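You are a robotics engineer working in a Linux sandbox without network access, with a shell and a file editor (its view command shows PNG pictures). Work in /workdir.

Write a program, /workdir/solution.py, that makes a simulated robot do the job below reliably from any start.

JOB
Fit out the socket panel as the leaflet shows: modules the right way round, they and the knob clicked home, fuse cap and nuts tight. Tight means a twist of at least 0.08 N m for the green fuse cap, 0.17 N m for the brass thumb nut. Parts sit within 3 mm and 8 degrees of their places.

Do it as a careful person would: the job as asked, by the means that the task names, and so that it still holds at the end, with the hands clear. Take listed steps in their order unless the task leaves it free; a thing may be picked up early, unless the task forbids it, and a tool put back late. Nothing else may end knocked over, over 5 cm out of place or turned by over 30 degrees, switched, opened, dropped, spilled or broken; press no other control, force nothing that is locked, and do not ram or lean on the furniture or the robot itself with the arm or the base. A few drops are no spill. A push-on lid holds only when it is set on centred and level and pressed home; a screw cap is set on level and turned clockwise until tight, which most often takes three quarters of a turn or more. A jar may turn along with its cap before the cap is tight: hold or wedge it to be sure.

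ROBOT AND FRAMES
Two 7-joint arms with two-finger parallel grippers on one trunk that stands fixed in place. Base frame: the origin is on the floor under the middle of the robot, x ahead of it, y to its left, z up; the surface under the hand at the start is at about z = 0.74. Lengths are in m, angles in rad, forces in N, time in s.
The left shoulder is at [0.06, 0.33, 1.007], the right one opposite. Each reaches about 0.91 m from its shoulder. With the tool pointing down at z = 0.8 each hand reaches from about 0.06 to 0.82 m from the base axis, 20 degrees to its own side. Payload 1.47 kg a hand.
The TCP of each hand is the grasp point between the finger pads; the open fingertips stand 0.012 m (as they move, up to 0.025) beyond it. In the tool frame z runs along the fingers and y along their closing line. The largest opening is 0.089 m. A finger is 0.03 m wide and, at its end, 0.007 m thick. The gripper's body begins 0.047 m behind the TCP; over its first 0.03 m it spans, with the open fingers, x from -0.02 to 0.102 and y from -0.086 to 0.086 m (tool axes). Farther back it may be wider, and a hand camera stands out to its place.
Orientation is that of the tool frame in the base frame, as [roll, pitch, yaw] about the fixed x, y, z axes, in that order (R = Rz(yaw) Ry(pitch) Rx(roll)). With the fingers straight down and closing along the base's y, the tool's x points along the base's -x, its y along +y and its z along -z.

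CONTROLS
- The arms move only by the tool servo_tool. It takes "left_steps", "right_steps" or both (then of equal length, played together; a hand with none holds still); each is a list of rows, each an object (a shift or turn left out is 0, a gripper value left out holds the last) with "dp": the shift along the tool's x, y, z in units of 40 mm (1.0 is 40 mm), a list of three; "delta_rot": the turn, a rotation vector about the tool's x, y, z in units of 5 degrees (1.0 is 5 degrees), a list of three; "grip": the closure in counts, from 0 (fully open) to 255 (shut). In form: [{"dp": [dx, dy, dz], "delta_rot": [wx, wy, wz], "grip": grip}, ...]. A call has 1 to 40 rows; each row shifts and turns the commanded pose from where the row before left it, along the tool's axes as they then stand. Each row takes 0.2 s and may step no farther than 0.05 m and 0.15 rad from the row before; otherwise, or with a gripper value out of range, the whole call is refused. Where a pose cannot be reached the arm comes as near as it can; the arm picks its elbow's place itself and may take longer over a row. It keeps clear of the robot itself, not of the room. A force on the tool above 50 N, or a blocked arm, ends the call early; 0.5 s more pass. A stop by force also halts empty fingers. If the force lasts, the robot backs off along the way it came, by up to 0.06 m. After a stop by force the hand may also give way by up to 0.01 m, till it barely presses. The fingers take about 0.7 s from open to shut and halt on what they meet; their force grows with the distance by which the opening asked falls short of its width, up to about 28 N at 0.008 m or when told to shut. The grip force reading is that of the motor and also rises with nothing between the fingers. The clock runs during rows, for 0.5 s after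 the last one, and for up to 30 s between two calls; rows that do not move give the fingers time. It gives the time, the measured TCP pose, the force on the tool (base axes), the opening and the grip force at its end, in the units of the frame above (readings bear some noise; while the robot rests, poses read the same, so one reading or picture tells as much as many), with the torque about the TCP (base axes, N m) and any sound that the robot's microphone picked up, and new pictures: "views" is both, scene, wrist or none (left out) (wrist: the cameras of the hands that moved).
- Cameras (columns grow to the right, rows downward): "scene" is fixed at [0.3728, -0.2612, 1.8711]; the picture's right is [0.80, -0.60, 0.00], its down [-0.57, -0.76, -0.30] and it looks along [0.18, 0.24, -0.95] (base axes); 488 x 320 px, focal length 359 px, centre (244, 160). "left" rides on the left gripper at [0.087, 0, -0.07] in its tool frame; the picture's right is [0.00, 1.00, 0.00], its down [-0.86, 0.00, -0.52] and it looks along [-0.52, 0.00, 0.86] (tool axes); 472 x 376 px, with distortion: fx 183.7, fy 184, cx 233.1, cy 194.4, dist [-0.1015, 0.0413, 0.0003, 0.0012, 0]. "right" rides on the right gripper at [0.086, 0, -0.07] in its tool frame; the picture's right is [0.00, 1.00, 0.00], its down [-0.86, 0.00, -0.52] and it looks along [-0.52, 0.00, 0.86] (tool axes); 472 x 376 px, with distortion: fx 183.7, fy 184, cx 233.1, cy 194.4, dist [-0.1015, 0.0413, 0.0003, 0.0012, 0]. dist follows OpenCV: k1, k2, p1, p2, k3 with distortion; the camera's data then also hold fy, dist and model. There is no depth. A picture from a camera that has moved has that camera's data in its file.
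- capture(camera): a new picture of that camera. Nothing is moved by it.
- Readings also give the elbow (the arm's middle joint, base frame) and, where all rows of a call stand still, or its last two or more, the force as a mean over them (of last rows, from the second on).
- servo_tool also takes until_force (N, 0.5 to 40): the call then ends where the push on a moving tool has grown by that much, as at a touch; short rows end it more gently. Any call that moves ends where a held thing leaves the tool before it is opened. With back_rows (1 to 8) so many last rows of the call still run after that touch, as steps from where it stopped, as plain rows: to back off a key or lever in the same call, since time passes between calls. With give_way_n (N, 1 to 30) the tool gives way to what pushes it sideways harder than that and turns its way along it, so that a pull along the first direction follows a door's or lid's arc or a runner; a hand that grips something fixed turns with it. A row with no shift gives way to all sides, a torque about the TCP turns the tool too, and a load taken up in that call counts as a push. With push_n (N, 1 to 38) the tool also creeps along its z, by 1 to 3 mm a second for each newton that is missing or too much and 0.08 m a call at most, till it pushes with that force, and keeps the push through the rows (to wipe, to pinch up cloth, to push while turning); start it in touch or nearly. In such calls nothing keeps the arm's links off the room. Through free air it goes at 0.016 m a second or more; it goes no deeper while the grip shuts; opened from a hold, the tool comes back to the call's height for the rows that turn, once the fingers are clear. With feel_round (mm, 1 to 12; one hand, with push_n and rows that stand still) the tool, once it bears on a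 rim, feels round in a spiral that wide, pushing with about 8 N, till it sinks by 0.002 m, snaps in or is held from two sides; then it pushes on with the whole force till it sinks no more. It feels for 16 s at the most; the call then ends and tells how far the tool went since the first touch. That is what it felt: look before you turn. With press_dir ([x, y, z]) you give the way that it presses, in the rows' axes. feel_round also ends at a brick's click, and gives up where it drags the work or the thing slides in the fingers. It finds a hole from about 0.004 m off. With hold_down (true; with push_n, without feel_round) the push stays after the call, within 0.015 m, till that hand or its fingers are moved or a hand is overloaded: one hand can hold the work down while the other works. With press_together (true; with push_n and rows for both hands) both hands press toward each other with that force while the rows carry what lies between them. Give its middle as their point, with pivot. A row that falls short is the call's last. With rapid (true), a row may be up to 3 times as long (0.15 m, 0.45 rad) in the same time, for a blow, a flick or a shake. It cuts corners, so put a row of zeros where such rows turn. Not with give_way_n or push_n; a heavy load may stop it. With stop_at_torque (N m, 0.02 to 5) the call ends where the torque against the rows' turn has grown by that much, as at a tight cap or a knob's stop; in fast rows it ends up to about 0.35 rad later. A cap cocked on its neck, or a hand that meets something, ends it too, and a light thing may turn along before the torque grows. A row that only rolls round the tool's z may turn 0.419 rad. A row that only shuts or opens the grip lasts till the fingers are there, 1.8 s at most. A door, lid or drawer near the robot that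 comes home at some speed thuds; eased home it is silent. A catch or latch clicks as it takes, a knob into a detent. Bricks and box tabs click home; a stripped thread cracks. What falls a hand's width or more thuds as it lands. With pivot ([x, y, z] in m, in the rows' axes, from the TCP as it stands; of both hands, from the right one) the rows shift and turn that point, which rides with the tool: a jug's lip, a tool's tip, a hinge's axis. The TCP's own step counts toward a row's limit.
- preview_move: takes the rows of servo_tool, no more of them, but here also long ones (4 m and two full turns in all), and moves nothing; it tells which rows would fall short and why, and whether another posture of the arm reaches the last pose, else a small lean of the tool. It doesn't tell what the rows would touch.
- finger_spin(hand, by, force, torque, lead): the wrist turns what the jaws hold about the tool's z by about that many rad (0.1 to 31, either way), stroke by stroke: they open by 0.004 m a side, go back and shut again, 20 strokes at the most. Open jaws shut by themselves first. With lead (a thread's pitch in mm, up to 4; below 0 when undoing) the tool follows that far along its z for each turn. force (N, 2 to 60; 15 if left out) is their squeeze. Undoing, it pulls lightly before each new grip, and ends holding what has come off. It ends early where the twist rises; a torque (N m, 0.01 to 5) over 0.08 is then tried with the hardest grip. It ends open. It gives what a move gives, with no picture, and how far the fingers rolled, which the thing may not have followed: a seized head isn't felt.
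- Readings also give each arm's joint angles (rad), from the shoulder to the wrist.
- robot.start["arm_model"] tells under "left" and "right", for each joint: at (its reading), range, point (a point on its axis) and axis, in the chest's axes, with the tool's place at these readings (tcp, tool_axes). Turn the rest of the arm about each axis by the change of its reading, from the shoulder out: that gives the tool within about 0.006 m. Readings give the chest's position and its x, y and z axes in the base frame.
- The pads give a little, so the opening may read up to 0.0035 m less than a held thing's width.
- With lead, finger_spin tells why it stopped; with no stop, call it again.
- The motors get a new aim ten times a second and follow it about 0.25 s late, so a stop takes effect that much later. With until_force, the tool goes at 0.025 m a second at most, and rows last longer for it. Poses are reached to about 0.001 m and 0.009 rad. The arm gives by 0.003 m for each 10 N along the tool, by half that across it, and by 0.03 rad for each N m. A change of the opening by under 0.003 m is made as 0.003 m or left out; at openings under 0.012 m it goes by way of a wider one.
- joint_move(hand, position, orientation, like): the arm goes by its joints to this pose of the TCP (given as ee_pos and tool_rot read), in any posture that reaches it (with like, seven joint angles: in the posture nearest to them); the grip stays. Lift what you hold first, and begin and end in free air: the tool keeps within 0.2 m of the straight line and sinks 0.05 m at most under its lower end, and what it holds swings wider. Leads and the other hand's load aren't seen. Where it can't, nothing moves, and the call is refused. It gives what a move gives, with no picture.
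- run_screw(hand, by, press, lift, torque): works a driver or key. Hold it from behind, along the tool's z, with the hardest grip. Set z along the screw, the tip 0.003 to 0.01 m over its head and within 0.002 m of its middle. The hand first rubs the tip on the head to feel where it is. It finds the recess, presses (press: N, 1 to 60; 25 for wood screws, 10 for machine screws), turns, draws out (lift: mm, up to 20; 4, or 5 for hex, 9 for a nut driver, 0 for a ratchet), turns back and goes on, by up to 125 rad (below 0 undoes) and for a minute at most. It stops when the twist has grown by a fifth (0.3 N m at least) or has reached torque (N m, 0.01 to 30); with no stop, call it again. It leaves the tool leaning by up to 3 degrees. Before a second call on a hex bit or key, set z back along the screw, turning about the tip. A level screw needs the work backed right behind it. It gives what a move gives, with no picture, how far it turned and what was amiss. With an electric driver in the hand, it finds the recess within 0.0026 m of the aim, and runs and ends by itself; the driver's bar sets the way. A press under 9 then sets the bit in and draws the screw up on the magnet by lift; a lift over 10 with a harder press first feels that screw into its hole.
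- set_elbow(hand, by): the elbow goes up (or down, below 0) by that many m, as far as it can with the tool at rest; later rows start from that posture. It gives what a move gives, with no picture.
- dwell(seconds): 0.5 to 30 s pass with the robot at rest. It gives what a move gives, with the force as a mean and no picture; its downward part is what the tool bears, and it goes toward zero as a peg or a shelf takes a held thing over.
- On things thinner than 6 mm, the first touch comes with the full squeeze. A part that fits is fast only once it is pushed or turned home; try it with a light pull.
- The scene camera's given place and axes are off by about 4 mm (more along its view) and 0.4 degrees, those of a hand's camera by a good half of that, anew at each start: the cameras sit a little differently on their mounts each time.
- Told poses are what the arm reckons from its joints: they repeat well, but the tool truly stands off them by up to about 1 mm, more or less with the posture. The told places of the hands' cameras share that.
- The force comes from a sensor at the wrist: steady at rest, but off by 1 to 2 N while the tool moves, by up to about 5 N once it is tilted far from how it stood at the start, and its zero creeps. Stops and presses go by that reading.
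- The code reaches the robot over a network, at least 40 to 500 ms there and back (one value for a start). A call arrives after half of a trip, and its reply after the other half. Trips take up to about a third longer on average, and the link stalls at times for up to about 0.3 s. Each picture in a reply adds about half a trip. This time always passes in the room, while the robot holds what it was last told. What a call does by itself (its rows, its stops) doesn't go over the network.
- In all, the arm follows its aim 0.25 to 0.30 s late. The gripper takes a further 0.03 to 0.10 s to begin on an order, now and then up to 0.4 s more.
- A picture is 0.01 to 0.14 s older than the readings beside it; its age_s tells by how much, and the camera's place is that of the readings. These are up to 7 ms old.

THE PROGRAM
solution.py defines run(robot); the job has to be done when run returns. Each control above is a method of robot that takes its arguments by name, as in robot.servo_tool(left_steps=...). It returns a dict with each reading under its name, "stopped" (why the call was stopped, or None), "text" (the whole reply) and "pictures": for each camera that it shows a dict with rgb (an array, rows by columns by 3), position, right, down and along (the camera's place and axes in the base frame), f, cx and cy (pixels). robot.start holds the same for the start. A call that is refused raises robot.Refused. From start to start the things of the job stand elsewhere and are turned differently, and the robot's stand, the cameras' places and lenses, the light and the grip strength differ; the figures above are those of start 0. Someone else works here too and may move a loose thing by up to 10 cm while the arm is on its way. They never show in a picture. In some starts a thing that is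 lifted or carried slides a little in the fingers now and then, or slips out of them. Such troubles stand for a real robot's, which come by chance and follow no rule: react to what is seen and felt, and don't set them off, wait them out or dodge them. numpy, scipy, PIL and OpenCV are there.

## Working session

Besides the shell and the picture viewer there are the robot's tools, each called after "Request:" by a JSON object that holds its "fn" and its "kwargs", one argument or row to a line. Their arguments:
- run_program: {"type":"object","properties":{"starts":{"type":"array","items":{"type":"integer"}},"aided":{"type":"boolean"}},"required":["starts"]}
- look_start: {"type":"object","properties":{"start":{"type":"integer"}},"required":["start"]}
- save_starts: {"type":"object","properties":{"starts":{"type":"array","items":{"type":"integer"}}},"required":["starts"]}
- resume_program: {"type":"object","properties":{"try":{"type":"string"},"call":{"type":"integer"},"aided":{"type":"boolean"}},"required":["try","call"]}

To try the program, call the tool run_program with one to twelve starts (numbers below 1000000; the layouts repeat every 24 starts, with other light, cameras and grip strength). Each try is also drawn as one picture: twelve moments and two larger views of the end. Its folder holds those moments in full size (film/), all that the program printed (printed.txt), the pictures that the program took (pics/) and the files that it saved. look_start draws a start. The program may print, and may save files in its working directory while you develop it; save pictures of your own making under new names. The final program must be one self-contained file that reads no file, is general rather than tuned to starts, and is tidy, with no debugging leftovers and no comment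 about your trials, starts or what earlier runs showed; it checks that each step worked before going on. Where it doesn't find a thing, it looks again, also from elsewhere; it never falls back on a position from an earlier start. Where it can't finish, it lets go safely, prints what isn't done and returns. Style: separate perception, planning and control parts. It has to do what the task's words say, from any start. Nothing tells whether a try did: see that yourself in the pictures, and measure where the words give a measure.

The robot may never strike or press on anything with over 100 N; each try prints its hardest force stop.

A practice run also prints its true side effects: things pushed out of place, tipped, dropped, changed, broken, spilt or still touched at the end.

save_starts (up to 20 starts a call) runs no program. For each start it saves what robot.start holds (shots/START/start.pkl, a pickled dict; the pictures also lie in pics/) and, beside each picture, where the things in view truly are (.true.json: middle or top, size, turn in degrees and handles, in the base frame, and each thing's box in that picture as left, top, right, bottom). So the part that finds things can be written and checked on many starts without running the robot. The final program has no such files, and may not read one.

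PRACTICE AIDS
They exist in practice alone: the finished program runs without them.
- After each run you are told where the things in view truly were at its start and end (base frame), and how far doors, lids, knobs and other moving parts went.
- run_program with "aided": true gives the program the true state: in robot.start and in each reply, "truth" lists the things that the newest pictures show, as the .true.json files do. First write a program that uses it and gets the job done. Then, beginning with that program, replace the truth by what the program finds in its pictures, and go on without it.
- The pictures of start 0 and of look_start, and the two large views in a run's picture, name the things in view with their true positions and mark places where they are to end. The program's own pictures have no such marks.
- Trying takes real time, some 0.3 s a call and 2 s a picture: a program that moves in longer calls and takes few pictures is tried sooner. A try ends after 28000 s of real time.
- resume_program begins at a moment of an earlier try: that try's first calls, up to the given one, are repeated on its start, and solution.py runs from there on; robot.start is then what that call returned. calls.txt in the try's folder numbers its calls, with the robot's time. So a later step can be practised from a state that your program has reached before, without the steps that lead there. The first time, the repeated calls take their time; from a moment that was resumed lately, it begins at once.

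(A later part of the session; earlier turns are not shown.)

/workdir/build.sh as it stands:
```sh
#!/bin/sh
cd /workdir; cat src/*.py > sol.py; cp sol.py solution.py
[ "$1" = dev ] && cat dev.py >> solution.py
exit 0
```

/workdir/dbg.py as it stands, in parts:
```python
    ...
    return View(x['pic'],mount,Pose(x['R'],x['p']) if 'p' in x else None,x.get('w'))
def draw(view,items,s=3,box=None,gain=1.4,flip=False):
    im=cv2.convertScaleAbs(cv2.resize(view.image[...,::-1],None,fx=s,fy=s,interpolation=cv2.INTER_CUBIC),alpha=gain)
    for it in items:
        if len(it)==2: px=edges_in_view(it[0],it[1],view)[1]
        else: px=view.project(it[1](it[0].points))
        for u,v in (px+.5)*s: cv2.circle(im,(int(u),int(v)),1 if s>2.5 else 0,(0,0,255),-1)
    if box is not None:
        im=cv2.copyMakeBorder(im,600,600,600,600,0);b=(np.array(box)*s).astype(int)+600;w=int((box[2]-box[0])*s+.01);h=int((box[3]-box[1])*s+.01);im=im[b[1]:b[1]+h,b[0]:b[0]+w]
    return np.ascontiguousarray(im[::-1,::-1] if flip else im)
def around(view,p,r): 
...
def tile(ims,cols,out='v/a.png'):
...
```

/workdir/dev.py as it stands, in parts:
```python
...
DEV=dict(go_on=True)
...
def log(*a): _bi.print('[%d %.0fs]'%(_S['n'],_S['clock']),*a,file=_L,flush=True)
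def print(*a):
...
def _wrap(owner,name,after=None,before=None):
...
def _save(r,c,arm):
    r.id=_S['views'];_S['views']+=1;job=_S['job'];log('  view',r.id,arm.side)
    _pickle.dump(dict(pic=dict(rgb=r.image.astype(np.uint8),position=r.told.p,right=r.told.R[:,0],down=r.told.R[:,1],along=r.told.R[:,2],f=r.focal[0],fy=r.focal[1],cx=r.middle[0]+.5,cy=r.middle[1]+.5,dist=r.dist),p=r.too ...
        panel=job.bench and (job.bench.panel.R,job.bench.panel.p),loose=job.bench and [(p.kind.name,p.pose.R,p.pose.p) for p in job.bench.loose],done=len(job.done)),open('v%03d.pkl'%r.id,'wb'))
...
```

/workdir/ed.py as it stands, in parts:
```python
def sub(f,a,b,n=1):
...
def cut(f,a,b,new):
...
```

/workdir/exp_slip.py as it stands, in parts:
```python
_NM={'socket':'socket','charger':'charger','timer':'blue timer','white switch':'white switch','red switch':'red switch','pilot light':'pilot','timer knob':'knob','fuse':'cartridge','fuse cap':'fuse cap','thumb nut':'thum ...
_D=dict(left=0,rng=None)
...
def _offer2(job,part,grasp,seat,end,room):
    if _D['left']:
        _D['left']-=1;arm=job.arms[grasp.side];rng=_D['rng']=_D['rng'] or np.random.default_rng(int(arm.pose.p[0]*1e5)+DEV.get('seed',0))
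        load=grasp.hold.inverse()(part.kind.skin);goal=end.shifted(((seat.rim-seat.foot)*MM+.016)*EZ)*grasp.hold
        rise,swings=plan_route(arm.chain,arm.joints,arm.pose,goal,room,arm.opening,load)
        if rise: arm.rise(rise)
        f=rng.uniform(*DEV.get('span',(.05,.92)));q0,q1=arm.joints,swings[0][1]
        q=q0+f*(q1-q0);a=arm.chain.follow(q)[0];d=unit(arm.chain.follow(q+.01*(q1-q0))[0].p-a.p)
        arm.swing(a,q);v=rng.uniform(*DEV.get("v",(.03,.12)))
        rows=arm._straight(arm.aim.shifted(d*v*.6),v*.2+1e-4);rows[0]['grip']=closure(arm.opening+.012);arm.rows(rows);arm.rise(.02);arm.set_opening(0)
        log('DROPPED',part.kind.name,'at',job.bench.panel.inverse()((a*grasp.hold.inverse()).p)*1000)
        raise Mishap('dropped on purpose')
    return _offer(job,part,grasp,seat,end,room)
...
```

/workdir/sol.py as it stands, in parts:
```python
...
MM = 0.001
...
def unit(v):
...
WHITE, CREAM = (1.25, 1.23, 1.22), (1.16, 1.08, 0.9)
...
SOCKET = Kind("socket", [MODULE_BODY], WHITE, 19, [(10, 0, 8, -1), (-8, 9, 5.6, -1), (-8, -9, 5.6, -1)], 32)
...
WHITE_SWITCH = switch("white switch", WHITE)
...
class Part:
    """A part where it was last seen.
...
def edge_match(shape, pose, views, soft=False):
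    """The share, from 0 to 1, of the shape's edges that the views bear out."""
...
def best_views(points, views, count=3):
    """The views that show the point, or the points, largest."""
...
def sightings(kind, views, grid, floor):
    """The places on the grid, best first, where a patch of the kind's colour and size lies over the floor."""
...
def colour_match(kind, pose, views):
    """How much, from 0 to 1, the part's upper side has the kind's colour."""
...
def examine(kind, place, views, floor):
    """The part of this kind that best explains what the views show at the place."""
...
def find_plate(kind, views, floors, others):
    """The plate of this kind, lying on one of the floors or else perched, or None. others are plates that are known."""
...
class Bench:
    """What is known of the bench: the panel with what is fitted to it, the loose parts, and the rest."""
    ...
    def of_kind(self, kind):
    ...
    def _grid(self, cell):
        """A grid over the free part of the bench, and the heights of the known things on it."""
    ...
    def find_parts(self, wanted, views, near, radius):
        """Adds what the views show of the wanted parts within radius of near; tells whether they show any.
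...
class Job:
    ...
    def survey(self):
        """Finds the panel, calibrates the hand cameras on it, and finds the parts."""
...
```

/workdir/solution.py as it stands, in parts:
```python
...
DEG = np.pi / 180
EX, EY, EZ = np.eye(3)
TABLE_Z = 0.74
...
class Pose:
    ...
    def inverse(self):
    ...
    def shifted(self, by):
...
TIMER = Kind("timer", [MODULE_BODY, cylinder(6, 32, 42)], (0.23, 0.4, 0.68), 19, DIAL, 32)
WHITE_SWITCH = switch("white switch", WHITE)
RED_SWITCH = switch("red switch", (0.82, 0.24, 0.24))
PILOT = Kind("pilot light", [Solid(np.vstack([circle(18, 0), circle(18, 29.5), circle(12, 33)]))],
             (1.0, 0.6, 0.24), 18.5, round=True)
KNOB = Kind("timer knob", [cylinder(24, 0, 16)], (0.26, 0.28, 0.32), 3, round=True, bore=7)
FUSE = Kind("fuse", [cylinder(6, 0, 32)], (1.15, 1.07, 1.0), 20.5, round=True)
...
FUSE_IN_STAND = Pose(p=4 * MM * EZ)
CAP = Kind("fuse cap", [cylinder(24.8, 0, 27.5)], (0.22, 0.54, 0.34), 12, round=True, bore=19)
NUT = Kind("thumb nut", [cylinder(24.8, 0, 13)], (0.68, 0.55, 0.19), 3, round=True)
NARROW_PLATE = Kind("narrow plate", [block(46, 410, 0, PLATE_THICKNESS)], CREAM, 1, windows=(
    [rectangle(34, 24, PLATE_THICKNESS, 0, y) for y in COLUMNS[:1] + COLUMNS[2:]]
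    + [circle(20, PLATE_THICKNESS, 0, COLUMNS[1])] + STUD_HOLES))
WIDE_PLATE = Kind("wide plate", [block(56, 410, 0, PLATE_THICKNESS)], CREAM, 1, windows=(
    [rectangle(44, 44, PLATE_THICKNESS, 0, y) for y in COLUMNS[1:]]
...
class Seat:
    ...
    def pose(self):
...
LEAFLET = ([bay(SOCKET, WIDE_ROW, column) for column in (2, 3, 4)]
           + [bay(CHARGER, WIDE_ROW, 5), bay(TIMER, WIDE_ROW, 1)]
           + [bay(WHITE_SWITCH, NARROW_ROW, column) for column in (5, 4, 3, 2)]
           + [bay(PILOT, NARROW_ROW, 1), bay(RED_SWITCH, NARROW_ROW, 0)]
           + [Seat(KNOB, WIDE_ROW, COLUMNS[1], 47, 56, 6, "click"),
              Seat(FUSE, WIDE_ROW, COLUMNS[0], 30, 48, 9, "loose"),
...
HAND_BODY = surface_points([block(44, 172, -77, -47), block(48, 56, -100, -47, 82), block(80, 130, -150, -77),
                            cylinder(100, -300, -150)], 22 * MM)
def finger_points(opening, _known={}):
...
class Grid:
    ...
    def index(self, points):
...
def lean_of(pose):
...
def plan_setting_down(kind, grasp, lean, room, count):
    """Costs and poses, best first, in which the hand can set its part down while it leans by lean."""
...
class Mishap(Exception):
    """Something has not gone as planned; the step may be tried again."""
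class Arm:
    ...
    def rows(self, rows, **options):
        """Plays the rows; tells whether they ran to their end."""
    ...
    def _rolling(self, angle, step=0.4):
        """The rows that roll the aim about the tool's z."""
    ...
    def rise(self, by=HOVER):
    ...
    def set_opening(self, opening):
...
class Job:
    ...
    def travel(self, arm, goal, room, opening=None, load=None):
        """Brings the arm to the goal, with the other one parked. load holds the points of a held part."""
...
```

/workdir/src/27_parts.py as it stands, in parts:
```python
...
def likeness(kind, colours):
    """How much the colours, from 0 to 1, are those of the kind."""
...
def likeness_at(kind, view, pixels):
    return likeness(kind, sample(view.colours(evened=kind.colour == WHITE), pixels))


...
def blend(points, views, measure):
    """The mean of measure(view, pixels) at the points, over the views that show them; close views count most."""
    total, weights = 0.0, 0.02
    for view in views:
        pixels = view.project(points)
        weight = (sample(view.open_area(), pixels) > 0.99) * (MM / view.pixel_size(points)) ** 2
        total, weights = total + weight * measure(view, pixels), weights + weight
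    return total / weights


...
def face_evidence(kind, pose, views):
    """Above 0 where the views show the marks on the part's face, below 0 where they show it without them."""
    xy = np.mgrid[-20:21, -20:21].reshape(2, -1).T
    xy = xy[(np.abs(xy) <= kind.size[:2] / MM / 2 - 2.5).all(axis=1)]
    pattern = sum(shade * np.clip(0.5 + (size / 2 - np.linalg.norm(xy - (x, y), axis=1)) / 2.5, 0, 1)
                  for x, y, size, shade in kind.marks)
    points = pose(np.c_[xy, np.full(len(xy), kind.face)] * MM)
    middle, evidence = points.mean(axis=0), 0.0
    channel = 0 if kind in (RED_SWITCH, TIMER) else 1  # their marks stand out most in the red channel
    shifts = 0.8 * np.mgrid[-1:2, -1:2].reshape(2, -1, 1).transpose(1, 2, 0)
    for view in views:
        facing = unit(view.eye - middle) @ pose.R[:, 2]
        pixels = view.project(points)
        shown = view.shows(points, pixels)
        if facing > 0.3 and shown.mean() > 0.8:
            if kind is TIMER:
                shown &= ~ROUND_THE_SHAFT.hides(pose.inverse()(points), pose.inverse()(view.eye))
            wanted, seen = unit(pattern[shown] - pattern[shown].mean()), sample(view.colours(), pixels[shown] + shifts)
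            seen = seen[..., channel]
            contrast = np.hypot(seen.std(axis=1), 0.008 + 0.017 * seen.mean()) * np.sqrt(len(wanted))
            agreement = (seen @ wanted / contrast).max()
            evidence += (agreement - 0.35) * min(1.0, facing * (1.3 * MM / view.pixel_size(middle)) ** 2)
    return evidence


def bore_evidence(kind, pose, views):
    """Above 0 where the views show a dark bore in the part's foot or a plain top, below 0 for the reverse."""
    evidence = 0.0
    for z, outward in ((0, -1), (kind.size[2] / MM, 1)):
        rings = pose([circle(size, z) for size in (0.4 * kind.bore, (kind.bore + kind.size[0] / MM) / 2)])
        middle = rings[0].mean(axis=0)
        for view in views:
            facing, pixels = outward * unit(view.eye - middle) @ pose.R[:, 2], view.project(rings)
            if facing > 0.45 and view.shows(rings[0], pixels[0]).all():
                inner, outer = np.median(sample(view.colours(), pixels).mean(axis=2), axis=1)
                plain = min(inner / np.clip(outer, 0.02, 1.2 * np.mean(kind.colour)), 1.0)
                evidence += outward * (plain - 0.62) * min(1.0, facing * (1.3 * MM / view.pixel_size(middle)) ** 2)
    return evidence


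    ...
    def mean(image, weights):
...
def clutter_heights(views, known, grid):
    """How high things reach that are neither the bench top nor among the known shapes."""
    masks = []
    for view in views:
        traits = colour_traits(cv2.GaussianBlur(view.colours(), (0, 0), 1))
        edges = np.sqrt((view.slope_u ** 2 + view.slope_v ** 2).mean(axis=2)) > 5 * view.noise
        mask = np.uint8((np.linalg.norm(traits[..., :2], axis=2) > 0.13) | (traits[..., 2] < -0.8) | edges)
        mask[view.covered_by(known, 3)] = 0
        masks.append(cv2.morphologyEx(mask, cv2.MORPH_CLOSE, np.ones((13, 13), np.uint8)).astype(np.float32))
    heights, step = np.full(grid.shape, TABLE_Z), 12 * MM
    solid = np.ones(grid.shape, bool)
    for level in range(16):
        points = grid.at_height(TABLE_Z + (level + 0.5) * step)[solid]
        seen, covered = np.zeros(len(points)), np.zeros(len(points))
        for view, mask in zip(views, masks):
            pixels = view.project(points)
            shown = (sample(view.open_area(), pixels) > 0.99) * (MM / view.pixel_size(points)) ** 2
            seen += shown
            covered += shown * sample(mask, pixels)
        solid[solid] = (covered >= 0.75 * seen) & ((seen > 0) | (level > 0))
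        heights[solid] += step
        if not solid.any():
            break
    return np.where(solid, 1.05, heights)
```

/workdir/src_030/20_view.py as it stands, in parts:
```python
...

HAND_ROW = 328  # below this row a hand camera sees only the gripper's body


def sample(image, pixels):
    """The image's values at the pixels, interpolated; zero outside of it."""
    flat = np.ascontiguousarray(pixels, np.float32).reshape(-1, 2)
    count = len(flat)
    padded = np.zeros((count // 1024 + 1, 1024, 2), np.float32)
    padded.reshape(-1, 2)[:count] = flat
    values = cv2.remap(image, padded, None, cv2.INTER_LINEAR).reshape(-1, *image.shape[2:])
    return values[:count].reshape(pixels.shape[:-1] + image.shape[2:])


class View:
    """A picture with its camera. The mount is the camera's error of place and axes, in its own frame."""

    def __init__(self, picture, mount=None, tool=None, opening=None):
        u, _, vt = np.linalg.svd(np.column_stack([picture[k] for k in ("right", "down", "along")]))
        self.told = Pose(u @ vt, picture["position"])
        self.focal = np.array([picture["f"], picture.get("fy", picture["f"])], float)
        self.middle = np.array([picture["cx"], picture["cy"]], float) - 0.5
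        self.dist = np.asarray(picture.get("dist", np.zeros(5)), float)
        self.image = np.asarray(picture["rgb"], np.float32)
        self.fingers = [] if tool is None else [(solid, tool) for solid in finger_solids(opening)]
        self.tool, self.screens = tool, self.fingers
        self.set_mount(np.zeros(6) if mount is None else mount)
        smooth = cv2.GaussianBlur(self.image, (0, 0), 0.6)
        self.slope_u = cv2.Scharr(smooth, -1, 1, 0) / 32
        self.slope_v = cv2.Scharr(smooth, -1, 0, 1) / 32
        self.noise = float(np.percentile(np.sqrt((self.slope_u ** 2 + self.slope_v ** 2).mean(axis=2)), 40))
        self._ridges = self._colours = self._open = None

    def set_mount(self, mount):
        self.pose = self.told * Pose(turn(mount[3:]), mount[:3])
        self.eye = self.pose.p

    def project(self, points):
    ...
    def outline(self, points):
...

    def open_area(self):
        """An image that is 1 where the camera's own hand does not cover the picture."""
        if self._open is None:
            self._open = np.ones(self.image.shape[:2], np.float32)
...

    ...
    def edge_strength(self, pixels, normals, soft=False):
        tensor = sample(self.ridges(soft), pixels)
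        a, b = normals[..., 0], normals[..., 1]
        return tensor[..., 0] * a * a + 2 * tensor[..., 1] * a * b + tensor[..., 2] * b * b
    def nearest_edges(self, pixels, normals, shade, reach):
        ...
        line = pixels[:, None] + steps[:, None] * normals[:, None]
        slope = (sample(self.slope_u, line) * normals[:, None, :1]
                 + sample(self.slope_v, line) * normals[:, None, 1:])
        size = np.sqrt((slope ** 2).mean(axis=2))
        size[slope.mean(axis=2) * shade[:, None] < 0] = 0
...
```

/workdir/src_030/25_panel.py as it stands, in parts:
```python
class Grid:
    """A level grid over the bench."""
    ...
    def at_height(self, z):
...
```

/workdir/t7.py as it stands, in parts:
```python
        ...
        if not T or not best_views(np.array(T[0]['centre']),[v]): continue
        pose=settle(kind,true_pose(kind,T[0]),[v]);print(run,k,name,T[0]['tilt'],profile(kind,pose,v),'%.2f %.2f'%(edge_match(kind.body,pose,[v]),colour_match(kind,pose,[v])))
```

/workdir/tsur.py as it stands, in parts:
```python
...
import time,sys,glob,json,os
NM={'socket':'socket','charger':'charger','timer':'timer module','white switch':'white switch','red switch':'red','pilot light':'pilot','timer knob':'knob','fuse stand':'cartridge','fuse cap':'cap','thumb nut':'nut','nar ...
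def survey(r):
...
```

```bash
cd /workdir && cat > exp_tip.py <<'EOF'
_NM={'socket':'socket','charger':'charger','timer':'blue timer','white switch':'white switch','red switch':'red switch','pilot light':'pilot','timer knob':'knob','fuse':'cartridge','fuse cap':'fuse cap','thumb nut':'thumb','narrow plate':'narrow cover','wide plate':'wide cover'}
_D=dict(todo=[])
def _drop(job,arm,part,grasp):
    arm.set_opening(arm.opening+.024);arm.rise(.06);arm.set_opening(0)
    log('DROPPED',part.kind.name,'at',job.bench.panel.inverse()((arm.pose*grasp.hold.inverse()).p)*1000)
    raise Mishap('dropped on purpose')
_offer=Job.offer
def _offer2(job,part,grasp,seat,end,room):
    if _D['todo'] and _D['todo'][0]=='side':
        _D['todo'].pop(0);arm=job.arms[grasp.side]
        e=plan_setting_down(part.kind,grasp,70*DEG,room,12)[0][1]
        job.travel(arm,e.shifted(.02*EZ)*grasp.hold,room,load=grasp.hold.inverse()(part.kind.skin));_drop(job,arm,part,grasp)
    return _offer(job,part,grasp,seat,end,room)
Job.offer=_offer2
_sd=Job.set_down
def _sd2(job,part,grasp,end,room):
    if _D['todo'] and _D['todo'][0]=='flip' and end.R[2,2]>.9 and lean_of(end*grasp.hold)>1:
        _D['todo'].pop(0);arm=job.arms[grasp.side]
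        job.travel(arm,end.shifted(.12*EZ)*grasp.hold,room,load=grasp.hold.inverse()(part.kind.skin))
        arm.rows(arm._rolling(-np.pi*np.sign(arm.joints[6])*np.sign(arm.chain.axes[6]@arm.chain.tool.R[:,2])))
        low=arm.pose(np.vstack([HAND_BODY,finger_points(.066)]))[:,2].min();arm.rise(TABLE_Z+.012-low)
        arm.set_opening(arm.opening+.024);arm.rise(.12);arm.rows(arm._rolling(-np.pi*np.sign(arm.joints[6])*np.sign(arm.chain.axes[6]@arm.chain.tool.R[:,2])));_drop(job,arm,part,grasp)
    return _sd(job,part,grasp,end,room)
Job.set_down=_sd2
_wrap(Job,'search',lambda r,c,s,kind,near=None:log('TRUTH',[(t['centre'],t['yaw'],t['tilt']) for t in _S['truth'] if _NM.get(kind.name,'?') in t['name']]))
_fill3=Job.fill
def _fill4(job,seat):
    k=LEAFLET.index(seat)
    if seat in job.done or k not in DEV['drops']: return
    _D.update(todo=list(DEV['drops'][k]));_S['skips']=min(_S.get('skips',0),0);_D['n0']=_S['n']
    _fill3(job,seat)
Job.fill=_fill4
EOF
./build.sh dev; cat exp_tip.py >> solution.py; echo "DEV['drops']={3:['side','flip'],4:['side','flip','side','flip'],10:['side','flip']}" >> solution.py
(for i in $(seq 1 60); do sleep 20; ps aux --sort=-rss | head -4 | tail -3 | awk '{printf "%s:%d ", $1, $6/1024}'; echo; done > v/mem.txt 2>&1 &) 
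```

```text
(no output)
```

Request:
{"fn": "run_program", "kwargs": {
  "starts": [38,39,44,1],
  "aided": true
}}

```text
start 38: the program ran to its end; ended at 1043 s after 663 calls; force stops 0; side effects: panel timer on the floor; picture: runs/031_start38/film.png
truly, at the start (base frame, m): narrow cover plate middle [0.701, 0.026, 0.756], turned -91.0 degrees; wide cover plate middle [0.781, 0.025, 0.756], turned -91.0 degrees; white socket module middle [0.435, -0.157, 0.756], turned -84.0 degrees; white socket module middle [0.491, -0.258, 0.756], turned -66.0 degrees; white socket module middle [0.582, -0.272, 0.756], turned -85.0 degrees; grey charger module middle [0.609, -0.344, 0.756], turned -87.0 degrees; blue timer module middle [0.672, -0.265, 0.761], turned -103.0 degrees; white switch module middle [0.417, 0.278, 0.757], turned -98.0 degrees; white switch module middle [0.499, 0.392, 0.751], turned -61.0 degrees; white switch module middle [0.483, 0.269, 0.757], turned -78.0 degrees; white switch module middle [0.576, 0.312, 0.751], turned -103.0 degrees; red switch module middle [0.642, 0.303, 0.751], turned -160.0 degrees; amber pilot light middle [0.421, 0.088, 0.749], turned 90.0 degrees; black timer knob middle [0.734, -0.383, 0.748], turned 69.0 degrees; green fuse cap middle [0.768, 0.431, 0.754], turned -106.0 degrees; brass thumb nut middle [0.767, -0.229, 0.746], turned -85.0 degrees
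truly, at the end (base frame, m): narrow cover plate middle [0.701, 0.026, 0.756], turned -91.0 degrees; wide cover plate middle [0.781, 0.025, 0.756], turned -91.0 degrees; white socket module middle [0.435, -0.157, 0.756], turned -84.0 degrees; white socket module middle [0.491, -0.258, 0.756], turned -66.0 degrees; white socket module middle [0.582, -0.272, 0.756], turned -85.0 degrees; grey charger module middle [0.596, -0.122, 0.77], turned -90.0 degrees; white switch module middle [0.417, 0.278, 0.757], turned -98.0 degrees; white switch module middle [0.499, 0.392, 0.751], turned -61.0 degrees; white switch module middle [0.483, 0.269, 0.757], turned -78.0 degrees; white switch module middle [0.576, 0.312, 0.751], turned -103.0 degrees; red switch module middle [0.529, 0.163, 0.771], turned -90.0 degrees; amber pilot light middle [0.422, 0.089, 0.749], turned 1.0 degrees; black timer knob middle [0.734, -0.383, 0.748], turned 69.0 degrees; green fuse cap middle [0.768, 0.431, 0.754], turned -106.0 degrees; brass thumb nut middle [0.767, -0.229, 0.746], turned -85.0 degrees; brass thumb nut middle [0.842, -0.293, 0.746], turned 91.0 degrees
[393] SKIP the timer was not found
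[663] Not fitted: socket, socket, socket, timer, white switch, white switch, white switch, white switch, pilot light, timer knob, fuse, fuse cap, narrow plate, wide plate, thumb nut, thumb nut, thumb nut, thumb nut.
done 2 calls 663 views 148 clock 1043.5 real 815 elbow y -0.347 retries 9

start 39: the program ran to its end; ended at 967 s after 539 calls; force stops 0; side effects: none; picture: runs/031_start39/film.png
truly, at the start (base frame, m): narrow cover plate middle [0.705, 0.019, 0.756], turned -90.0 degrees; wide cover plate middle [0.785, 0.02, 0.756], turned -90.0 degrees; white socket module middle [0.446, -0.174, 0.756], turned -101.0 degrees; white socket module middle [0.387, -0.33, 0.756], turned -129.0 degrees; white socket module middle [0.473, -0.244, 0.756], turned -96.0 degrees; grey charger module middle [0.636, -0.419, 0.756], turned -158.0 degrees; blue timer module middle [0.689, -0.24, 0.761], turned -86.0 degrees; white switch module middle [0.504, 0.281, 0.757], turned -123.0 degrees; white switch module middle [0.401, 0.354, 0.751], turned -96.0 degrees; white switch module middle [0.667, 0.331, 0.757], turned -98.0 degrees; white switch module middle [0.507, 0.369, 0.757], turned -60.0 degrees; red switch module middle [0.667, 0.275, 0.751], turned -143.0 degrees; amber pilot light middle [0.359, 0.039, 0.749], turned 176.0 degrees; black timer knob middle [0.74, -0.36, 0.748], turned 161.0 degrees; green fuse cap middle [0.618, 0.402, 0.754], turned 20.0 degrees; brass thumb nut middle [0.769, -0.214, 0.746], turned 94.0 degrees
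truly, at the end (base frame, m): narrow cover plate middle [0.705, 0.019, 0.756], turned -90.0 degrees; wide cover plate middle [0.785, 0.02, 0.756], turned -90.0 degrees; white socket module middle [0.446, -0.174, 0.756], turned -101.0 degrees; white socket module middle [0.387, -0.33, 0.756], turned -129.0 degrees; white socket module middle [0.473, -0.244, 0.756], turned -96.0 degrees; grey charger module middle [0.596, -0.122, 0.77], turned -90.0 degrees; blue timer module middle [0.596, 0.106, 0.775], turned -90.0 degrees; white switch module middle [0.504, 0.281, 0.757], turned -123.0 degrees; white switch module middle [0.401, 0.354, 0.751], turned -96.0 degrees; white switch module middle [0.667, 0.331, 0.757], turned -98.0 degrees; white switch module middle [0.507, 0.369, 0.757], turned -60.0 degrees; red switch module middle [0.529, 0.163, 0.771], turned -90.0 degrees; amber pilot light middle [0.359, 0.039, 0.749], turned 176.0 degrees; black timer knob middle [0.74, -0.36, 0.748], turned 161.0 degrees; green fuse cap middle [0.618, 0.402, 0.754], turned 20.0 degrees; brass thumb nut middle [0.769, -0.214, 0.746], turned 94.0 degrees
[539] Not fitted: socket, socket, socket, white switch, white switch, white switch, white switch, pilot light, timer knob, fuse, fuse cap, narrow plate, wide plate, thumb nut, thumb nut, thumb nut, thumb nut.
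done 3 calls 539 views 82 clock 967.2 real 743 elbow y -0.3593 retries 9

start 44: the program ran to its end; ended at 1022 s after 539 calls; force stops 0; side effects: none; picture: runs/031_start44/film.png
truly, at the start (base frame, m): narrow cover plate middle [0.7, 0.07, 0.756], turned -90.0 degrees; wide cover plate middle [0.78, 0.07, 0.756], turned -90.0 degrees; white socket module middle [0.426, -0.103, 0.756], turned -90.0 degrees; white socket module middle [0.566, -0.343, 0.756], turned -111.0 degrees; white socket module middle [0.559, -0.207, 0.756], turned -65.0 degrees; grey charger module middle [0.46, -0.276, 0.756], turned -73.0 degrees; blue timer module middle [0.673, -0.271, 0.761], turned -94.0 degrees; white switch module middle [0.422, 0.275, 0.757], turned -112.0 degrees; white switch module middle [0.52, 0.359, 0.751], turned -24.0 degrees; white switch module middle [0.589, 0.343, 0.757], turned -76.0 degrees; white switch module middle [0.714, 0.332, 0.757], turned -64.0 degrees; red switch module middle [0.655, 0.316, 0.751], turned 78.0 degrees; amber pilot light middle [0.649, 0.477, 0.749], turned 14.0 degrees; black timer knob middle [0.682, -0.393, 0.748], turned 20.0 degrees; green fuse cap middle [0.826, 0.439, 0.754], turned -73.0 degrees; brass thumb nut middle [0.781, -0.177, 0.746], turned -52.0 degrees
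truly, at the end (base frame, m): narrow cover plate middle [0.7, 0.07, 0.756], turned -90.0 degrees; wide cover plate middle [0.78, 0.07, 0.756], turned -90.0 degrees; white socket module middle [0.426, -0.103, 0.756], turned -90.0 degrees; white socket module middle [0.566, -0.343, 0.756], turned -111.0 degrees; white socket module middle [0.559, -0.207, 0.756], turned -65.0 degrees; grey charger module middle [0.596, -0.072, 0.77], turned -90.0 degrees; blue timer module middle [0.596, 0.156, 0.776], turned -91.0 degrees; white switch module middle [0.422, 0.275, 0.757], turned -112.0 degrees; white switch module middle [0.52, 0.359, 0.751], turned -24.0 degrees; white switch module middle [0.589, 0.343, 0.757], turned -76.0 degrees; white switch module middle [0.714, 0.332, 0.757], turned -64.0 degrees; red switch module middle [0.529, 0.213, 0.771], turned -90.0 degrees; amber pilot light middle [0.649, 0.477, 0.749], turned 14.0 degrees; black timer knob middle [0.682, -0.393, 0.748], turned 20.0 degrees; green fuse cap middle [0.826, 0.439, 0.754], turned -73.0 degrees; brass thumb nut middle [0.781, -0.177, 0.746], turned -52.0 degrees
[539] Not fitted: socket, socket, socket, white switch, white switch, white switch, white switch, pilot light, timer knob, fuse, fuse cap, narrow plate, wide plate, thumb nut, thumb nut, thumb nut, thumb nut.
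done 3 calls 539 views 81 clock 1021.3 real 764 elbow y -0.325 retries 8

start 1: the program ran to its end; ended at 892 s after 508 calls; force stops 0; side effects: none; picture: runs/031_start1/film.png
truly, at the start (base frame, m): white cartridge fuse middle [0.767, 0.285, 0.76], turned 85.0 degrees; narrow cover plate middle [0.7, -0.03, 0.756], turned -90.0 degrees; wide cover plate middle [0.78, -0.03, 0.756], turned -90.0 degrees; white socket module middle [0.48, -0.328, 0.756], turned -71.0 degrees; white socket module middle [0.54, -0.409, 0.756], turned -101.0 degrees; white socket module middle [0.613, -0.317, 0.756], turned -90.0 degrees; grey charger module middle [0.544, -0.511, 0.756], turned -131.0 degrees; blue timer module middle [0.621, -0.383, 0.761], turned -109.0 degrees; white switch module middle [0.509, 0.284, 0.757], turned -66.0 degrees; white switch module middle [0.584, 0.382, 0.751], turned -106.0 degrees; white switch module middle [0.602, 0.227, 0.751], turned 45.0 degrees; white switch module middle [0.648, 0.343, 0.757], turned -74.0 degrees; red switch module middle [0.668, 0.213, 0.751], turned -172.0 degrees; amber pilot light middle [0.649, 0.037, 0.749], turned -135.0 degrees; black timer knob middle [0.621, -0.443, 0.748], turned 95.0 degrees; green fuse cap middle [0.626, 0.291, 0.754], turned -22.0 degrees
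truly, at the end (base frame, m): narrow cover plate middle [0.7, -0.03, 0.756], turned -90.0 degrees; wide cover plate middle [0.78, -0.03, 0.756], turned -90.0 degrees; white socket module middle [0.48, -0.328, 0.756], turned -71.0 degrees; white socket module middle [0.54, -0.409, 0.756], turned -101.0 degrees; white socket module middle [0.613, -0.317, 0.756], turned -90.0 degrees; grey charger module middle [0.596, -0.173, 0.77], turned -90.0 degrees; blue timer module middle [0.596, 0.056, 0.775], turned -91.0 degrees; white switch module middle [0.509, 0.284, 0.757], turned -66.0 degrees; white switch module middle [0.584, 0.382, 0.751], turned -106.0 degrees; white switch module middle [0.602, 0.227, 0.751], turned 45.0 degrees; white switch module middle [0.648, 0.343, 0.757], turned -74.0 degrees; red switch module middle [0.529, 0.113, 0.771], turned -90.0 degrees; amber pilot light middle [0.649, 0.037, 0.749], turned -135.0 degrees; black timer knob middle [0.621, -0.443, 0.748], turned 95.0 degrees; green fuse cap middle [0.626, 0.291, 0.754], turned -22.0 degrees; brass thumb nut middle [0.746, -0.281, 0.746], turned 66.0 degrees
[508] Not fitted: socket, socket, socket, white switch, white switch, white switch, white switch, pilot light, timer knob, fuse, fuse cap, narrow plate, wide plate, thumb nut, thumb nut, thumb nut, thumb nut.
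done 3 calls 508 views 79 clock 891.7 real 699 elbow y -0.3881 retries 8
```

```bash
cd /workdir && awk 'NR%5==0' v/mem.txt | tr '\n' ';'; echo; for s in 38 39 44 1; do echo == $s; grep "=====\|TRUTH\|PRINT\|DROPPED" runs/031_start$s/log.txt | grep -v "on purpose\|Not fitted" | sed 's/ [0-9]*s\]//; s/^\[//; s/PRINT Trying again://; s/ at .*//; s/TRUTH//' | tr '\n' ';' | cut -c1-1500; echo; done
```

```text
agent:395 agent:357 agent:354 ;agent:440 agent:436 agent:427 ;agent:463 agent:401 agent:399 ;agent:493 agent:488 agent:445 ;agent:570 agent:457 agent:437 ;agent:571 agent:461 agent:437 ;agent:571 agent:545 agent:495 ;agent:571 agent:405 root:16 ;
== 38
34 ===== the charger;57 DROPPED charger;66  [([0.346, 0.028, 0.761], 15.0, 90)];91 DROPPED charger;100  [([0.374, 0.001, 0.756], 25.0, 180)];169 ===== the timer;194 DROPPED timer;204  [([0.35, 0.022, 0.761], 17.0, 90)];229 DROPPED timer;291  [([0.575, -0.272, 0.021], 61.0, 90)];327  [([0.575, -0.272, 0.021], 61.0, 90)];363  [([0.575, -0.272, 0.021], 61.0, 90)];393  [([0.575, -0.272, 0.021], 61.0, 90)];393 PRINT SKIP the timer was not found;394 ===== the red switch;416  the left arm was stopped (left hand): the held thing left the tool.;426  [([0.258, -0.127, 0.751], -82.0, 90)];490 DROPPED red switch;501  [([0.378, 0.059, 0.751], -45.0, 90)];549 DROPPED red switch;561  [([0.383, 0.195, 0.756], -179.0, 90)];589  the red switch lies another way round.;617  the red switch lies another way round.;

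== 39
34 ===== the charger;60 DROPPED charger;69  [([0.34, 0.114, 0.761], 38.0, 90)];95 DROPPED charger;105  [([0.356, 0.172, 0.761], 162.0, 90)];151 ===== the timer;178 DROPPED timer;189  [([0.343, 0.109, 0.761], 40.0, 90)];213 DROPPED timer;223  [([0.341, 0.119, 0.759], 166.0, 151)];263  [([0.372, 0.172, 0.761], -180.0, 90)];263  the timer is not where it was.;308 DROPPED timer;318  [([0.349, -0.027, 0.761], -116.0, 90)];345 DROPPED timer;355  [([0.395, 0.13, 0.761], -137.0, 90)];402 ===== the red switch;449 DROPPED red switch;460  [([0.351, 0.129, 0.751], 83.0, 90)];484 DROPPED red switch;494  [([0.421, -0.019, 0.751], -63.0, 90)];

== 44
34 ===== the charger;55 DROPPED charger;64  [([0.348, 0.07, 0.761], 30.0, 90)];90 DROPPED charger;100  [([0.368, 0.057, 0.761], 107.0, 90)];143 ===== the timer;183 DROPPED timer;194  [([0.371, 0.008, 0.761], 69.0, 90)];221 DROPPED timer;231  [([0.364, -0.039, 0.761], 89.0, 90)];274 DROPPED timer;285  [([0.377, 0.051, 0.761], 158.0, 90)];314 DROPPED timer;324  [([0.384, 0.003, 0.761], 162.0, 90)];372 ===== the red switch;422 DROPPED red switch;432  [([0.351, 0.042, 0.756], -79.0, 175)];483 DROPPED red switch;494  [([0.385, 0.009, 0.751], -98.0, 90)];

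== 1
34 ===== the charger;57 DROPPED charger;68  [([0.376, -0.011, 0.761], 15.0, 90)];97 DROPPED charger;108  [([0.397, -0.039, 0.761], -51.0, 90)];155 ===== the timer;182 DROPPED timer;193  [([0.367, -0.016, 0.761], 104.0, 90)];219 DROPPED timer;228  [([0.468, 0.034, 0.761], 113.0, 0)];246 DROPPED timer;256  [([0.376, 0.016, 0.761], 166.0, 90)];285 DROPPED timer;295  [([0.364, -0.036, 0.761], 176.0, 90)];339 ===== the red switch;405 DROPPED red switch;416  [([0.352, 0.034, 0.756], 165.0, 175)];451 DROPPED red switch;461  [([0.388, 0.064, 0.751], -30.0, 90)];
```

```bash
cd /workdir && cat > e.py <<'EOF'
from ed import *
f='20_view.py'
sub(f,'''    return values[:count].reshape(pixels''','''    return np.float32(values[:count]).reshape(pixels''')
sub(f,'''    """A picture with its camera. The mount is the camera's error of place and axes, in its own frame."""
''','''    """A picture with its camera. The mount is the camera's error of place and axes, in its own frame.

    The picture and the images made from it are kept as scaled 16-bit numbers, which take little memory.
    """
''')
sub(f,'''np.asarray(picture["rgb"], np.float32)''','''np.asarray(picture["rgb"], np.int16) * 128''')
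cut(f,'''        smooth = cv2.GaussianBlur(self.image''','''    def set_mount''','''        smooth = cv2.GaussianBlur(np.float32(self.image), (0, 0), 0.6)
        self.slopes = np.int16([np.rint(cv2.Scharr(smooth, -1, 1 - k, k) / 32) for k in (0, 1)])
        self.noise = float(np.percentile(self.steepness(), 40))
        self._made = {}

    def steepness(self):
        return np.sqrt((np.float32(self.slopes) ** 2).sum(axis=0).mean(axis=2))

''')
cut(f,'''    def open_area(self):''','''        a, b = normals[..., 0]''','''    @made_once
    def open_area(self):
        """An image that is 255 where the camera's own hand does not cover the picture."""
        area = np.full(self.image.shape[:2], 255, np.uint8)
        if self.tool is not None:
            area[HAND_ROW:] = 0
        for solid, pose in self.fingers:
            cv2.fillConvexPoly(area, self.outline(pose(solid.corners)), 0)
        return cv2.erode(area, np.ones((13, 13), np.uint8))

    def is_open(self, pixels):
        return sample(self.open_area, pixels) > 252

    @made_once
    def bench_colour(self):
        pixels = self.project(Grid(15 * MM, (0.3, -0.45), (0.85, 0.5)).at_height(TABLE_Z))
        values = sample(self.image, pixels)[self.is_open(pixels)]
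        if len(values) < 20:
            values = np.float32(self.image[::8, ::8]).reshape(-1, 3)
        low, high = np.percentile(values.mean(axis=1), [55, 90])
        return np.maximum(np.median(values[(values.mean(axis=1) >= low) & (values.mean(axis=1) <= high)], axis=0), 1)

    @made_once
    def evening_gain(self):
        """An image of the gains that take the soft shadows off the bench top."""
        colours = self.colours()
        light = colours.mean(axis=2)
        bare = (np.ptp(colours, axis=2) < 0.13 * light) & (light > 0.6) & (light < 1.12) & (self.open_area > 0)
        share, shade = (cv2.GaussianBlur(np.float32(a), (0, 0), 20) for a in (bare, bare * light))
        return (share + 0.1) / (shade + 0.095)

    def colours(self, pixels=None):
        """The picture, or these pixels of it, in units of the bench top's colour."""
        return (self.image if pixels is None else sample(self.image, pixels)) / self.bench_colour

    @made_once
    def ridges(self):
        """The picture's structure tensor, sharp and softened, scaled to about RIDGE on every clear edge's crest."""
        u, v = np.float32(self.slopes)
        tensor = np.dstack([(u * u).mean(axis=2), (u * v).mean(axis=2), (v * v).mean(axis=2)])
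        peak = cv2.dilate(tensor[..., 0] + tensor[..., 2], np.ones((3, 3), np.uint8))
        tensor *= RIDGE / (peak + (2.2 * self.noise) ** 2 + 1)[..., None]
        return np.int16(tensor), np.int16(cv2.GaussianBlur(tensor, (0, 0), 0.8))

    def edge_strength(self, pixels, normals, soft=False):
        tensor = sample(self.ridges[soft], pixels) / RIDGE
''')
sub(f,'''        slope = (sample(self.slope_u, line) * normals[:, None, :1]
                 + sample(self.slope_v, line) * normals[:, None, 1:])
''','''        slope = sum(sample(self.slopes[k], line) * normals[:, None, k, None] for k in (0, 1))
''')
sub(f,'''gripper's body

''','''gripper's body
RIDGE = 10000


def made_once(method):
    """Makes a property of a view that is worked out when it is first used, and is shared with its copies."""
    def get(view):
        if method not in view.made:
            view.made[method] = method(view)
        return view.made[method]

    return property(get)

''')
sub(f,'self._made = {}','self.made = {}')
sub('25_panel.py','sample(view.open_area(), pixels) > 0.99','view.is_open(pixels)')
f='27_parts.py'
sub(f,'(sample(view.open_area(), pixels) > 0.99)','view.is_open(pixels)',2)
sub(f,'''    return likeness(kind, sample(view.colours(evened=kind.colour == WHITE), pixels))''','''    gain = sample(view.evening_gain, pixels)[..., None] if kind.colour == WHITE else 1
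    return likeness(kind, gain * view.colours(pixels))''')
sub(f,'''sample(view.colours(), pixels[shown] + shifts)
            seen = seen[..., channel]
''','''view.colours(pixels[shown] + shifts)
            seen = seen[..., channel]
''')
sub(f,'''            wanted, seen = unit(pattern[shown] - pattern[shown].mean()), view.colours(pixels[shown] + shifts)
            seen = seen[..., channel]
''','''            wanted = unit(pattern[shown] - pattern[shown].mean())
            seen = view.colours(pixels[shown] + shifts)[..., channel]
''')
sub(f,'sample(view.colours(), pixels)','view.colours(pixels)')
sub(f,'np.sqrt((view.slope_u ** 2 + view.slope_v ** 2).mean(axis=2))','view.steepness()')
sub('dev.py','r.image.astype(np.uint8)','(r.image//128).astype(np.uint8)')
s=open('dbg.py').read().replace('cv2.resize(view.image[...,::-1]','cv2.resize(np.float32(view.image[...,::-1])').replace('gain=1.4','gain=1.4/128');open('dbg.py','w').write(s)
EOF
python3 e.py; sed -i 's/evening_gain/shadow_gain/' src/*.py; ./build.sh; python3 tmem.py
```

```text
import 112 105 0.8s
views 182 182 1.0s
calib 213 213 2.9s
bench 249 223 3.0s
parts 264 238 42.2s
surr 264 255 43.0s
[np.float64(0.644), 0.641, np.float64(0.61), np.float64(0.609), np.float64(0.591), np.float64(0.586), np.float64(0.576), np.float64(0.56), np.float64(0.554), np.float64(0.551), np.float64(0.524), np.float64(0.518), 0.518, np.float64(0.494), np.float64(0.491), np.float64(0.472), np.float64(0.459), np.float64(0.458), np.float64(0.437), np.float64(0.426)] 0.7610758
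fuse 348 239 53.3s
perch 348 250 56.2s
```

```bash
cd /workdir && (python3 tsur.py 023_start1{6,7,8} 023_start2{0,1,2,3} 025_start{0,1,2,3} 026_start{4,5} > v/s1.txt 2>&1 &  python3 tsur.py 026_start{6,7} 027_start{19,20,25,26,28,29,30} 030_start{38,39,44} 031_start1 > v/s2.txt 2>&1; wait); cat v/s1.txt v/s2.txt | awk '{printf "%s %s ", $1,$2; for(i=4;i<=NF;i++) if ($i ~ /[!~]/ || ($i ~ /\?/ && $i !~ /tht/) || i>NF-4) printf "%s ", $i; print ""}'
```

```text
023_start16 20 whh0.57~ tht0.47? tht0.45 MISSING [] 
023_start17 20 whh0.52~ tht0.51? tht0.47? MISSING [] 
023_start18 20 tht0.48? tht0.46? MISSING [] 
023_start20 20 chr0.51 tht0.51? MISSING [] 
023_start21 20 tib0.46 chr0.46 MISSING [] 
023_start22 20 whh0.60~ tht0.47? whh0.44 MISSING [] 
023_start23 20 tht0.48? whh0.43 MISSING [] 
025_start0 20 whh0.57~ whh0.54~ pit0.49 tht0.49 MISSING [] 
025_start1 20 whh0.52~ tib0.52 pit0.42 MISSING [] 
025_start2 20 fud0.50 tht0.48? MISSING [] 
025_start3 20 chr0.47 pit0.36 MISSING [] 
026_start4 20 tht0.51 tht0.51? MISSING [] 
026_start5 20 tht0.49? tht0.47? MISSING [] 
026_start6 20 reh0.61~ whh0.55~ fud0.54 MISSING [] 
026_start7 20 reh0.60~ pit0.52 tht0.49? MISSING [] 
027_start19 20 tht0.50 fud0.44 MISSING [] 
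027_start20 20 fud0.53 tht0.52? MISSING [] 
027_start25 20 whh0.52~ tib0.51 pit0.48 MISSING [] 
027_start26 20 whh0.48~ whh0.42 sot0.37 MISSING [] 
027_start28 19 tir0.46 MISSING ['white switch'] 
027_start29 20 pit0.52 tht0.51? MISSING [] 
027_start30 20 whh0.56~ fud0.51 chr0.50 MISSING [] 
030_start38 20 tht0.45? tht0.41? MISSING [] 
030_start39 20 whh0.47 pit0.47 MISSING [] 
030_start44 20 chr0.51 whh0.50 MISSING [] 
031_start1 20 whh0.51~ pit0.42 MISSING [] 
```

```bash
cd /workdir && cat > t18.py <<'EOF'
from tsur import *
import sol
ims=[]
for r,kind in (('027_start28',WHITE_SWITCH),('027_start26',SOCKET)):
  vs,P,T=survey(r);b=Bench(P);grid,h=b._grid(2.5*MM)
  S=sightings(kind,vs,grid,TABLE_Z)
  for t in T:
    if NM[kind.name] not in t['name']: continue
    c=np.array(t['centre']);ss=[(i,s) for i,s in enumerate(S) if np.linalg.norm((s-c)[:2])<.03]
    for i,s in ss+[(-1,c)]:
        p=examine(kind,s,vs,TABLE_Z);near=best_views(s,vs);print(r,c,t['tilt'],i,((s-c)*1000).round(),((p.centre-c)*1000).round(),'%.2f'%p.match,'%.2f %.2f'%(edge_match(p.kind.body,p.pose,near),colour_match(p.kind,p.pose,near)))
        if (i>=0 or not ss) and p.match<.35: ims+=[cv2.resize(draw(v,[(kind.shape,p.pose)],s=200/50,box=around(v,s,50),gain=170/np.percentile(v.image,85)),(400,400)) for v in near]
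if ims: tile(ims[:9],3)
EOF
python3 t18.py
```

```text
027_start28 [0.401 0.067 0.757] 0 35 [-3.  4.  5.] [ 1.  0. -1.] 0.53 0.61 0.76
027_start28 [0.401 0.067 0.757] 0 -1 [0. 0. 0.] [ 1.  0. -1.] 0.53 0.61 0.76
027_start28 [0.428 0.125 0.757] 0 43 [2. 8. 5.] [ 1.  2. -6.] 0.28 0.39 0.53
027_start28 [0.428 0.125 0.757] 0 -1 [0. 0. 0.] [ 1.  0. -2.] 0.42 0.48 0.78
027_start28 [0.499 0.224 0.751] 90 7 [ 4.  2. 11.] [ 3.  0. -0.] 0.53 0.55 0.90
027_start28 [0.499 0.224 0.751] 90 -1 [0. 0. 0.] [ 3.  0. -0.] 0.53 0.56 0.90
027_start28 [0.518 0.284 0.757] 0 31 [-3.  4.  5.] [ 1.  1. -2.] 0.43 0.53 0.64
027_start28 [0.518 0.284 0.757] 0 -1 [0. 0. 0.] [ 1.  0. -2.] 0.43 0.53 0.64
027_start26 [ 0.412 -0.363  0.756] 0 34 [-9.  6.  6.] [-1. -0. -0.] 0.27 0.46 0.33
027_start26 [ 0.412 -0.363  0.756] 0 -1 [0. 0. 0.] [-1. -0. -0.] 0.26 0.46 0.33
027_start26 [ 0.511 -0.346  0.756] 0 23 [-6. -1.  6.] [-1.  0. -0.] 0.41 0.58 0.50
027_start26 [ 0.511 -0.346  0.756] 0 -1 [0. 0. 0.] [-1.  0. -0.] 0.41 0.57 0.50
027_start26 [ 0.602 -0.387  0.756] 0 22 [-4.  0.  6.] [-1.  0. -0.] 0.35 0.50 0.48
027_start26 [ 0.602 -0.387  0.756] 0 -1 [0. 0. 0.] [-1.  0. -0.] 0.35 0.50 0.48
```

View /workdir/v/a.png

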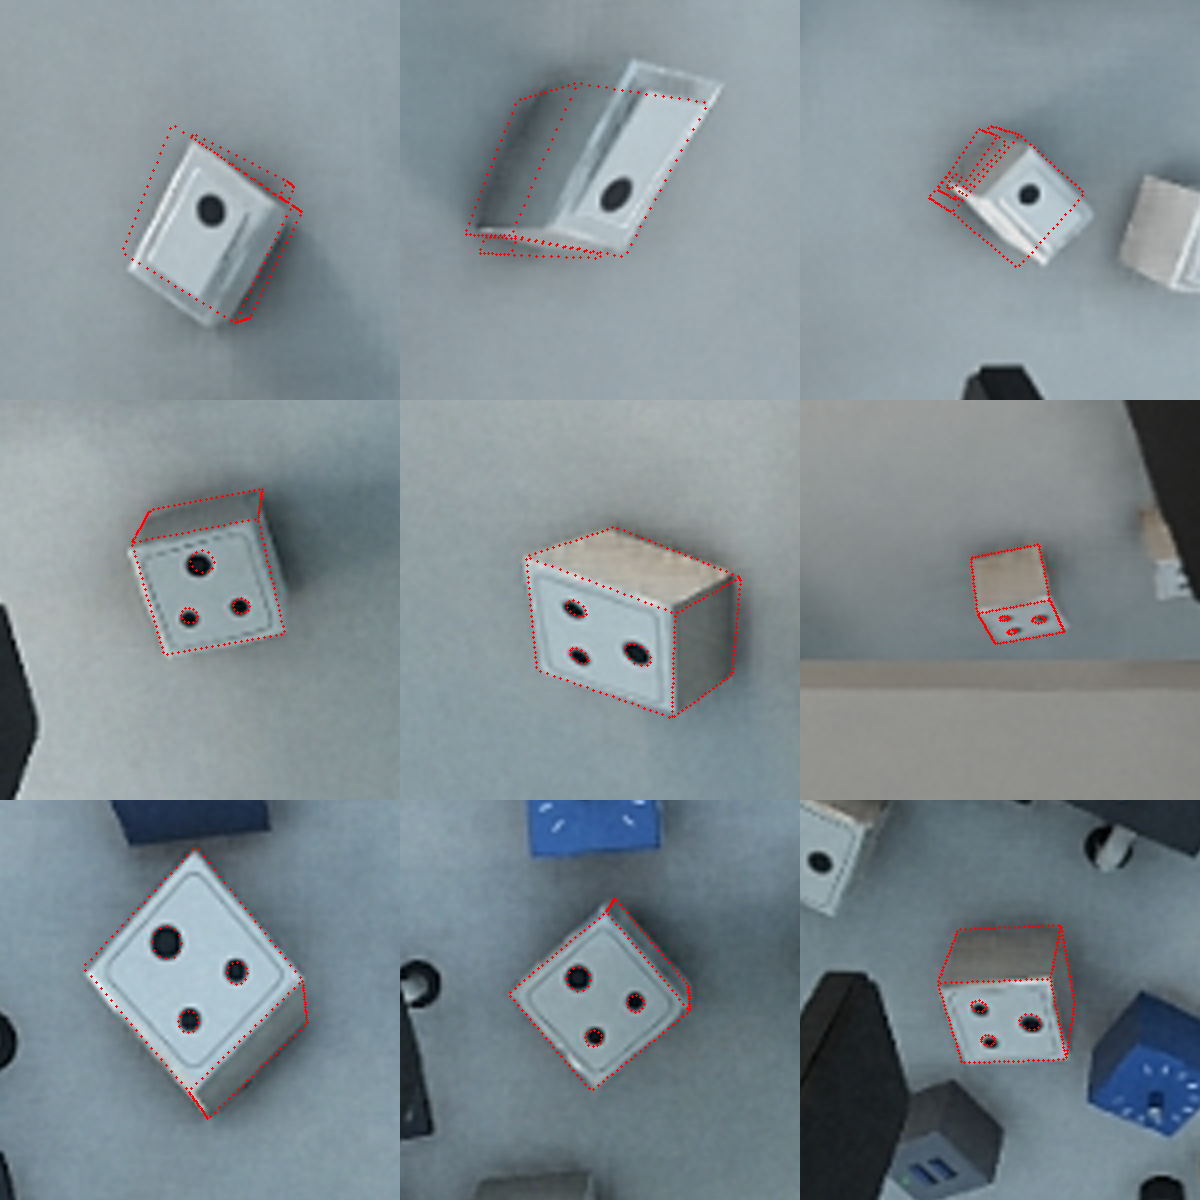

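```bash
cd /workdir && cat > t22.py <<'EOF'
from tsur import *
for r in sys.argv[1:]:
  vs,P,T=survey(r);b=Bench(P);b.loose=[Part(k,find_plate(k,vs,(TABLE_Z+.012,),[]).pose) for k in ()]
  import sol;sol.GOOD_MATCH,sol.FAIR_MATCH=.25,.15
  b.find_parts({SOCKET:9,WHITE_SWITCH:9},vs,P.p,1.5);out=[]
  for kind in (SOCKET,WHITE_SWITCH):
    ok=lambda p:any(NM[kind.name] in t['name'] and np.linalg.norm(t['centre']-p.centre)<.005 for t in T)
    tr=[p.match for p in b.of_kind(kind) if ok(p)];fa=[p.match for p in b.of_kind(kind) if not ok(p)]
    out.append('%d:%.2f/%.2f'%(len(tr),min(tr),max(fa+[0])))
  print(r[9:],*out,end='; ',flush=True)
EOF
A="023_start16 023_start17 023_start22 023_start23 025_start0 025_start1 025_start2 025_start3 026_start4 026_start5 026_start6 027_start19 027_start26 027_start28"; B="029_start32 029_start33 029_start34 029_start35 029_start36 030_start37 030_start38 030_start39 030_start41 030_start42 030_start44 030_start45 030_start46"; echo "$A" > v/A; echo "$B" > v/B
(python3 t22.py $A > v/s1.txt 2>&1 & python3 t22.py $B > v/s2.txt 2>&1; wait); cat v/s1.txt v/s2.txt
```

```text
16 3:0.59/0.00 4:0.57/0.00; 17 3:0.64/0.00 4:0.51/0.00; 22 3:0.63/0.00 4:0.44/0.00; 23 3:0.59/0.00 4:0.43/0.00; 0 3:0.60/0.00 4:0.54/0.00; 1 3:0.64/0.00 4:0.52/0.27; 2 3:0.61/0.00 4:0.54/0.00; 3 3:0.63/0.00 4:0.53/0.00; 4 3:0.64/0.00 4:0.54/0.27; 5 3:0.64/0.00 4:0.49/0.00; 6 3:0.66/0.00 4:0.55/0.00; 19 3:0.62/0.00 4:0.51/0.00; 26 3:0.37/0.00 4:0.42/0.00; 28 3:0.63/0.00 3:0.53/0.30; 32 3:0.54/0.00 4:0.48/0.00; 33 3:0.61/0.00 4:0.47/0.00; 34 3:0.62/0.00 4:0.50/0.00; 35 3:0.63/0.00 4:0.51/0.00; 36 3:0.62/0.00 4:0.49/0.00; 37 3:0.55/0.00 4:0.45/0.00; 38 3:0.63/0.00 4:0.53/0.00; 39 3:0.58/0.00 4:0.47/0.00; 41 3:0.59/0.00 4:0.43/0.00; 42 3:0.65/0.00 4:0.51/0.00; 44 3:0.65/0.00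 4:0.50/0.00; 45 3:0.50/0.00 4:0.51/0.28; 46 3:0.60/0.00 4:0.52/0.00; 
```

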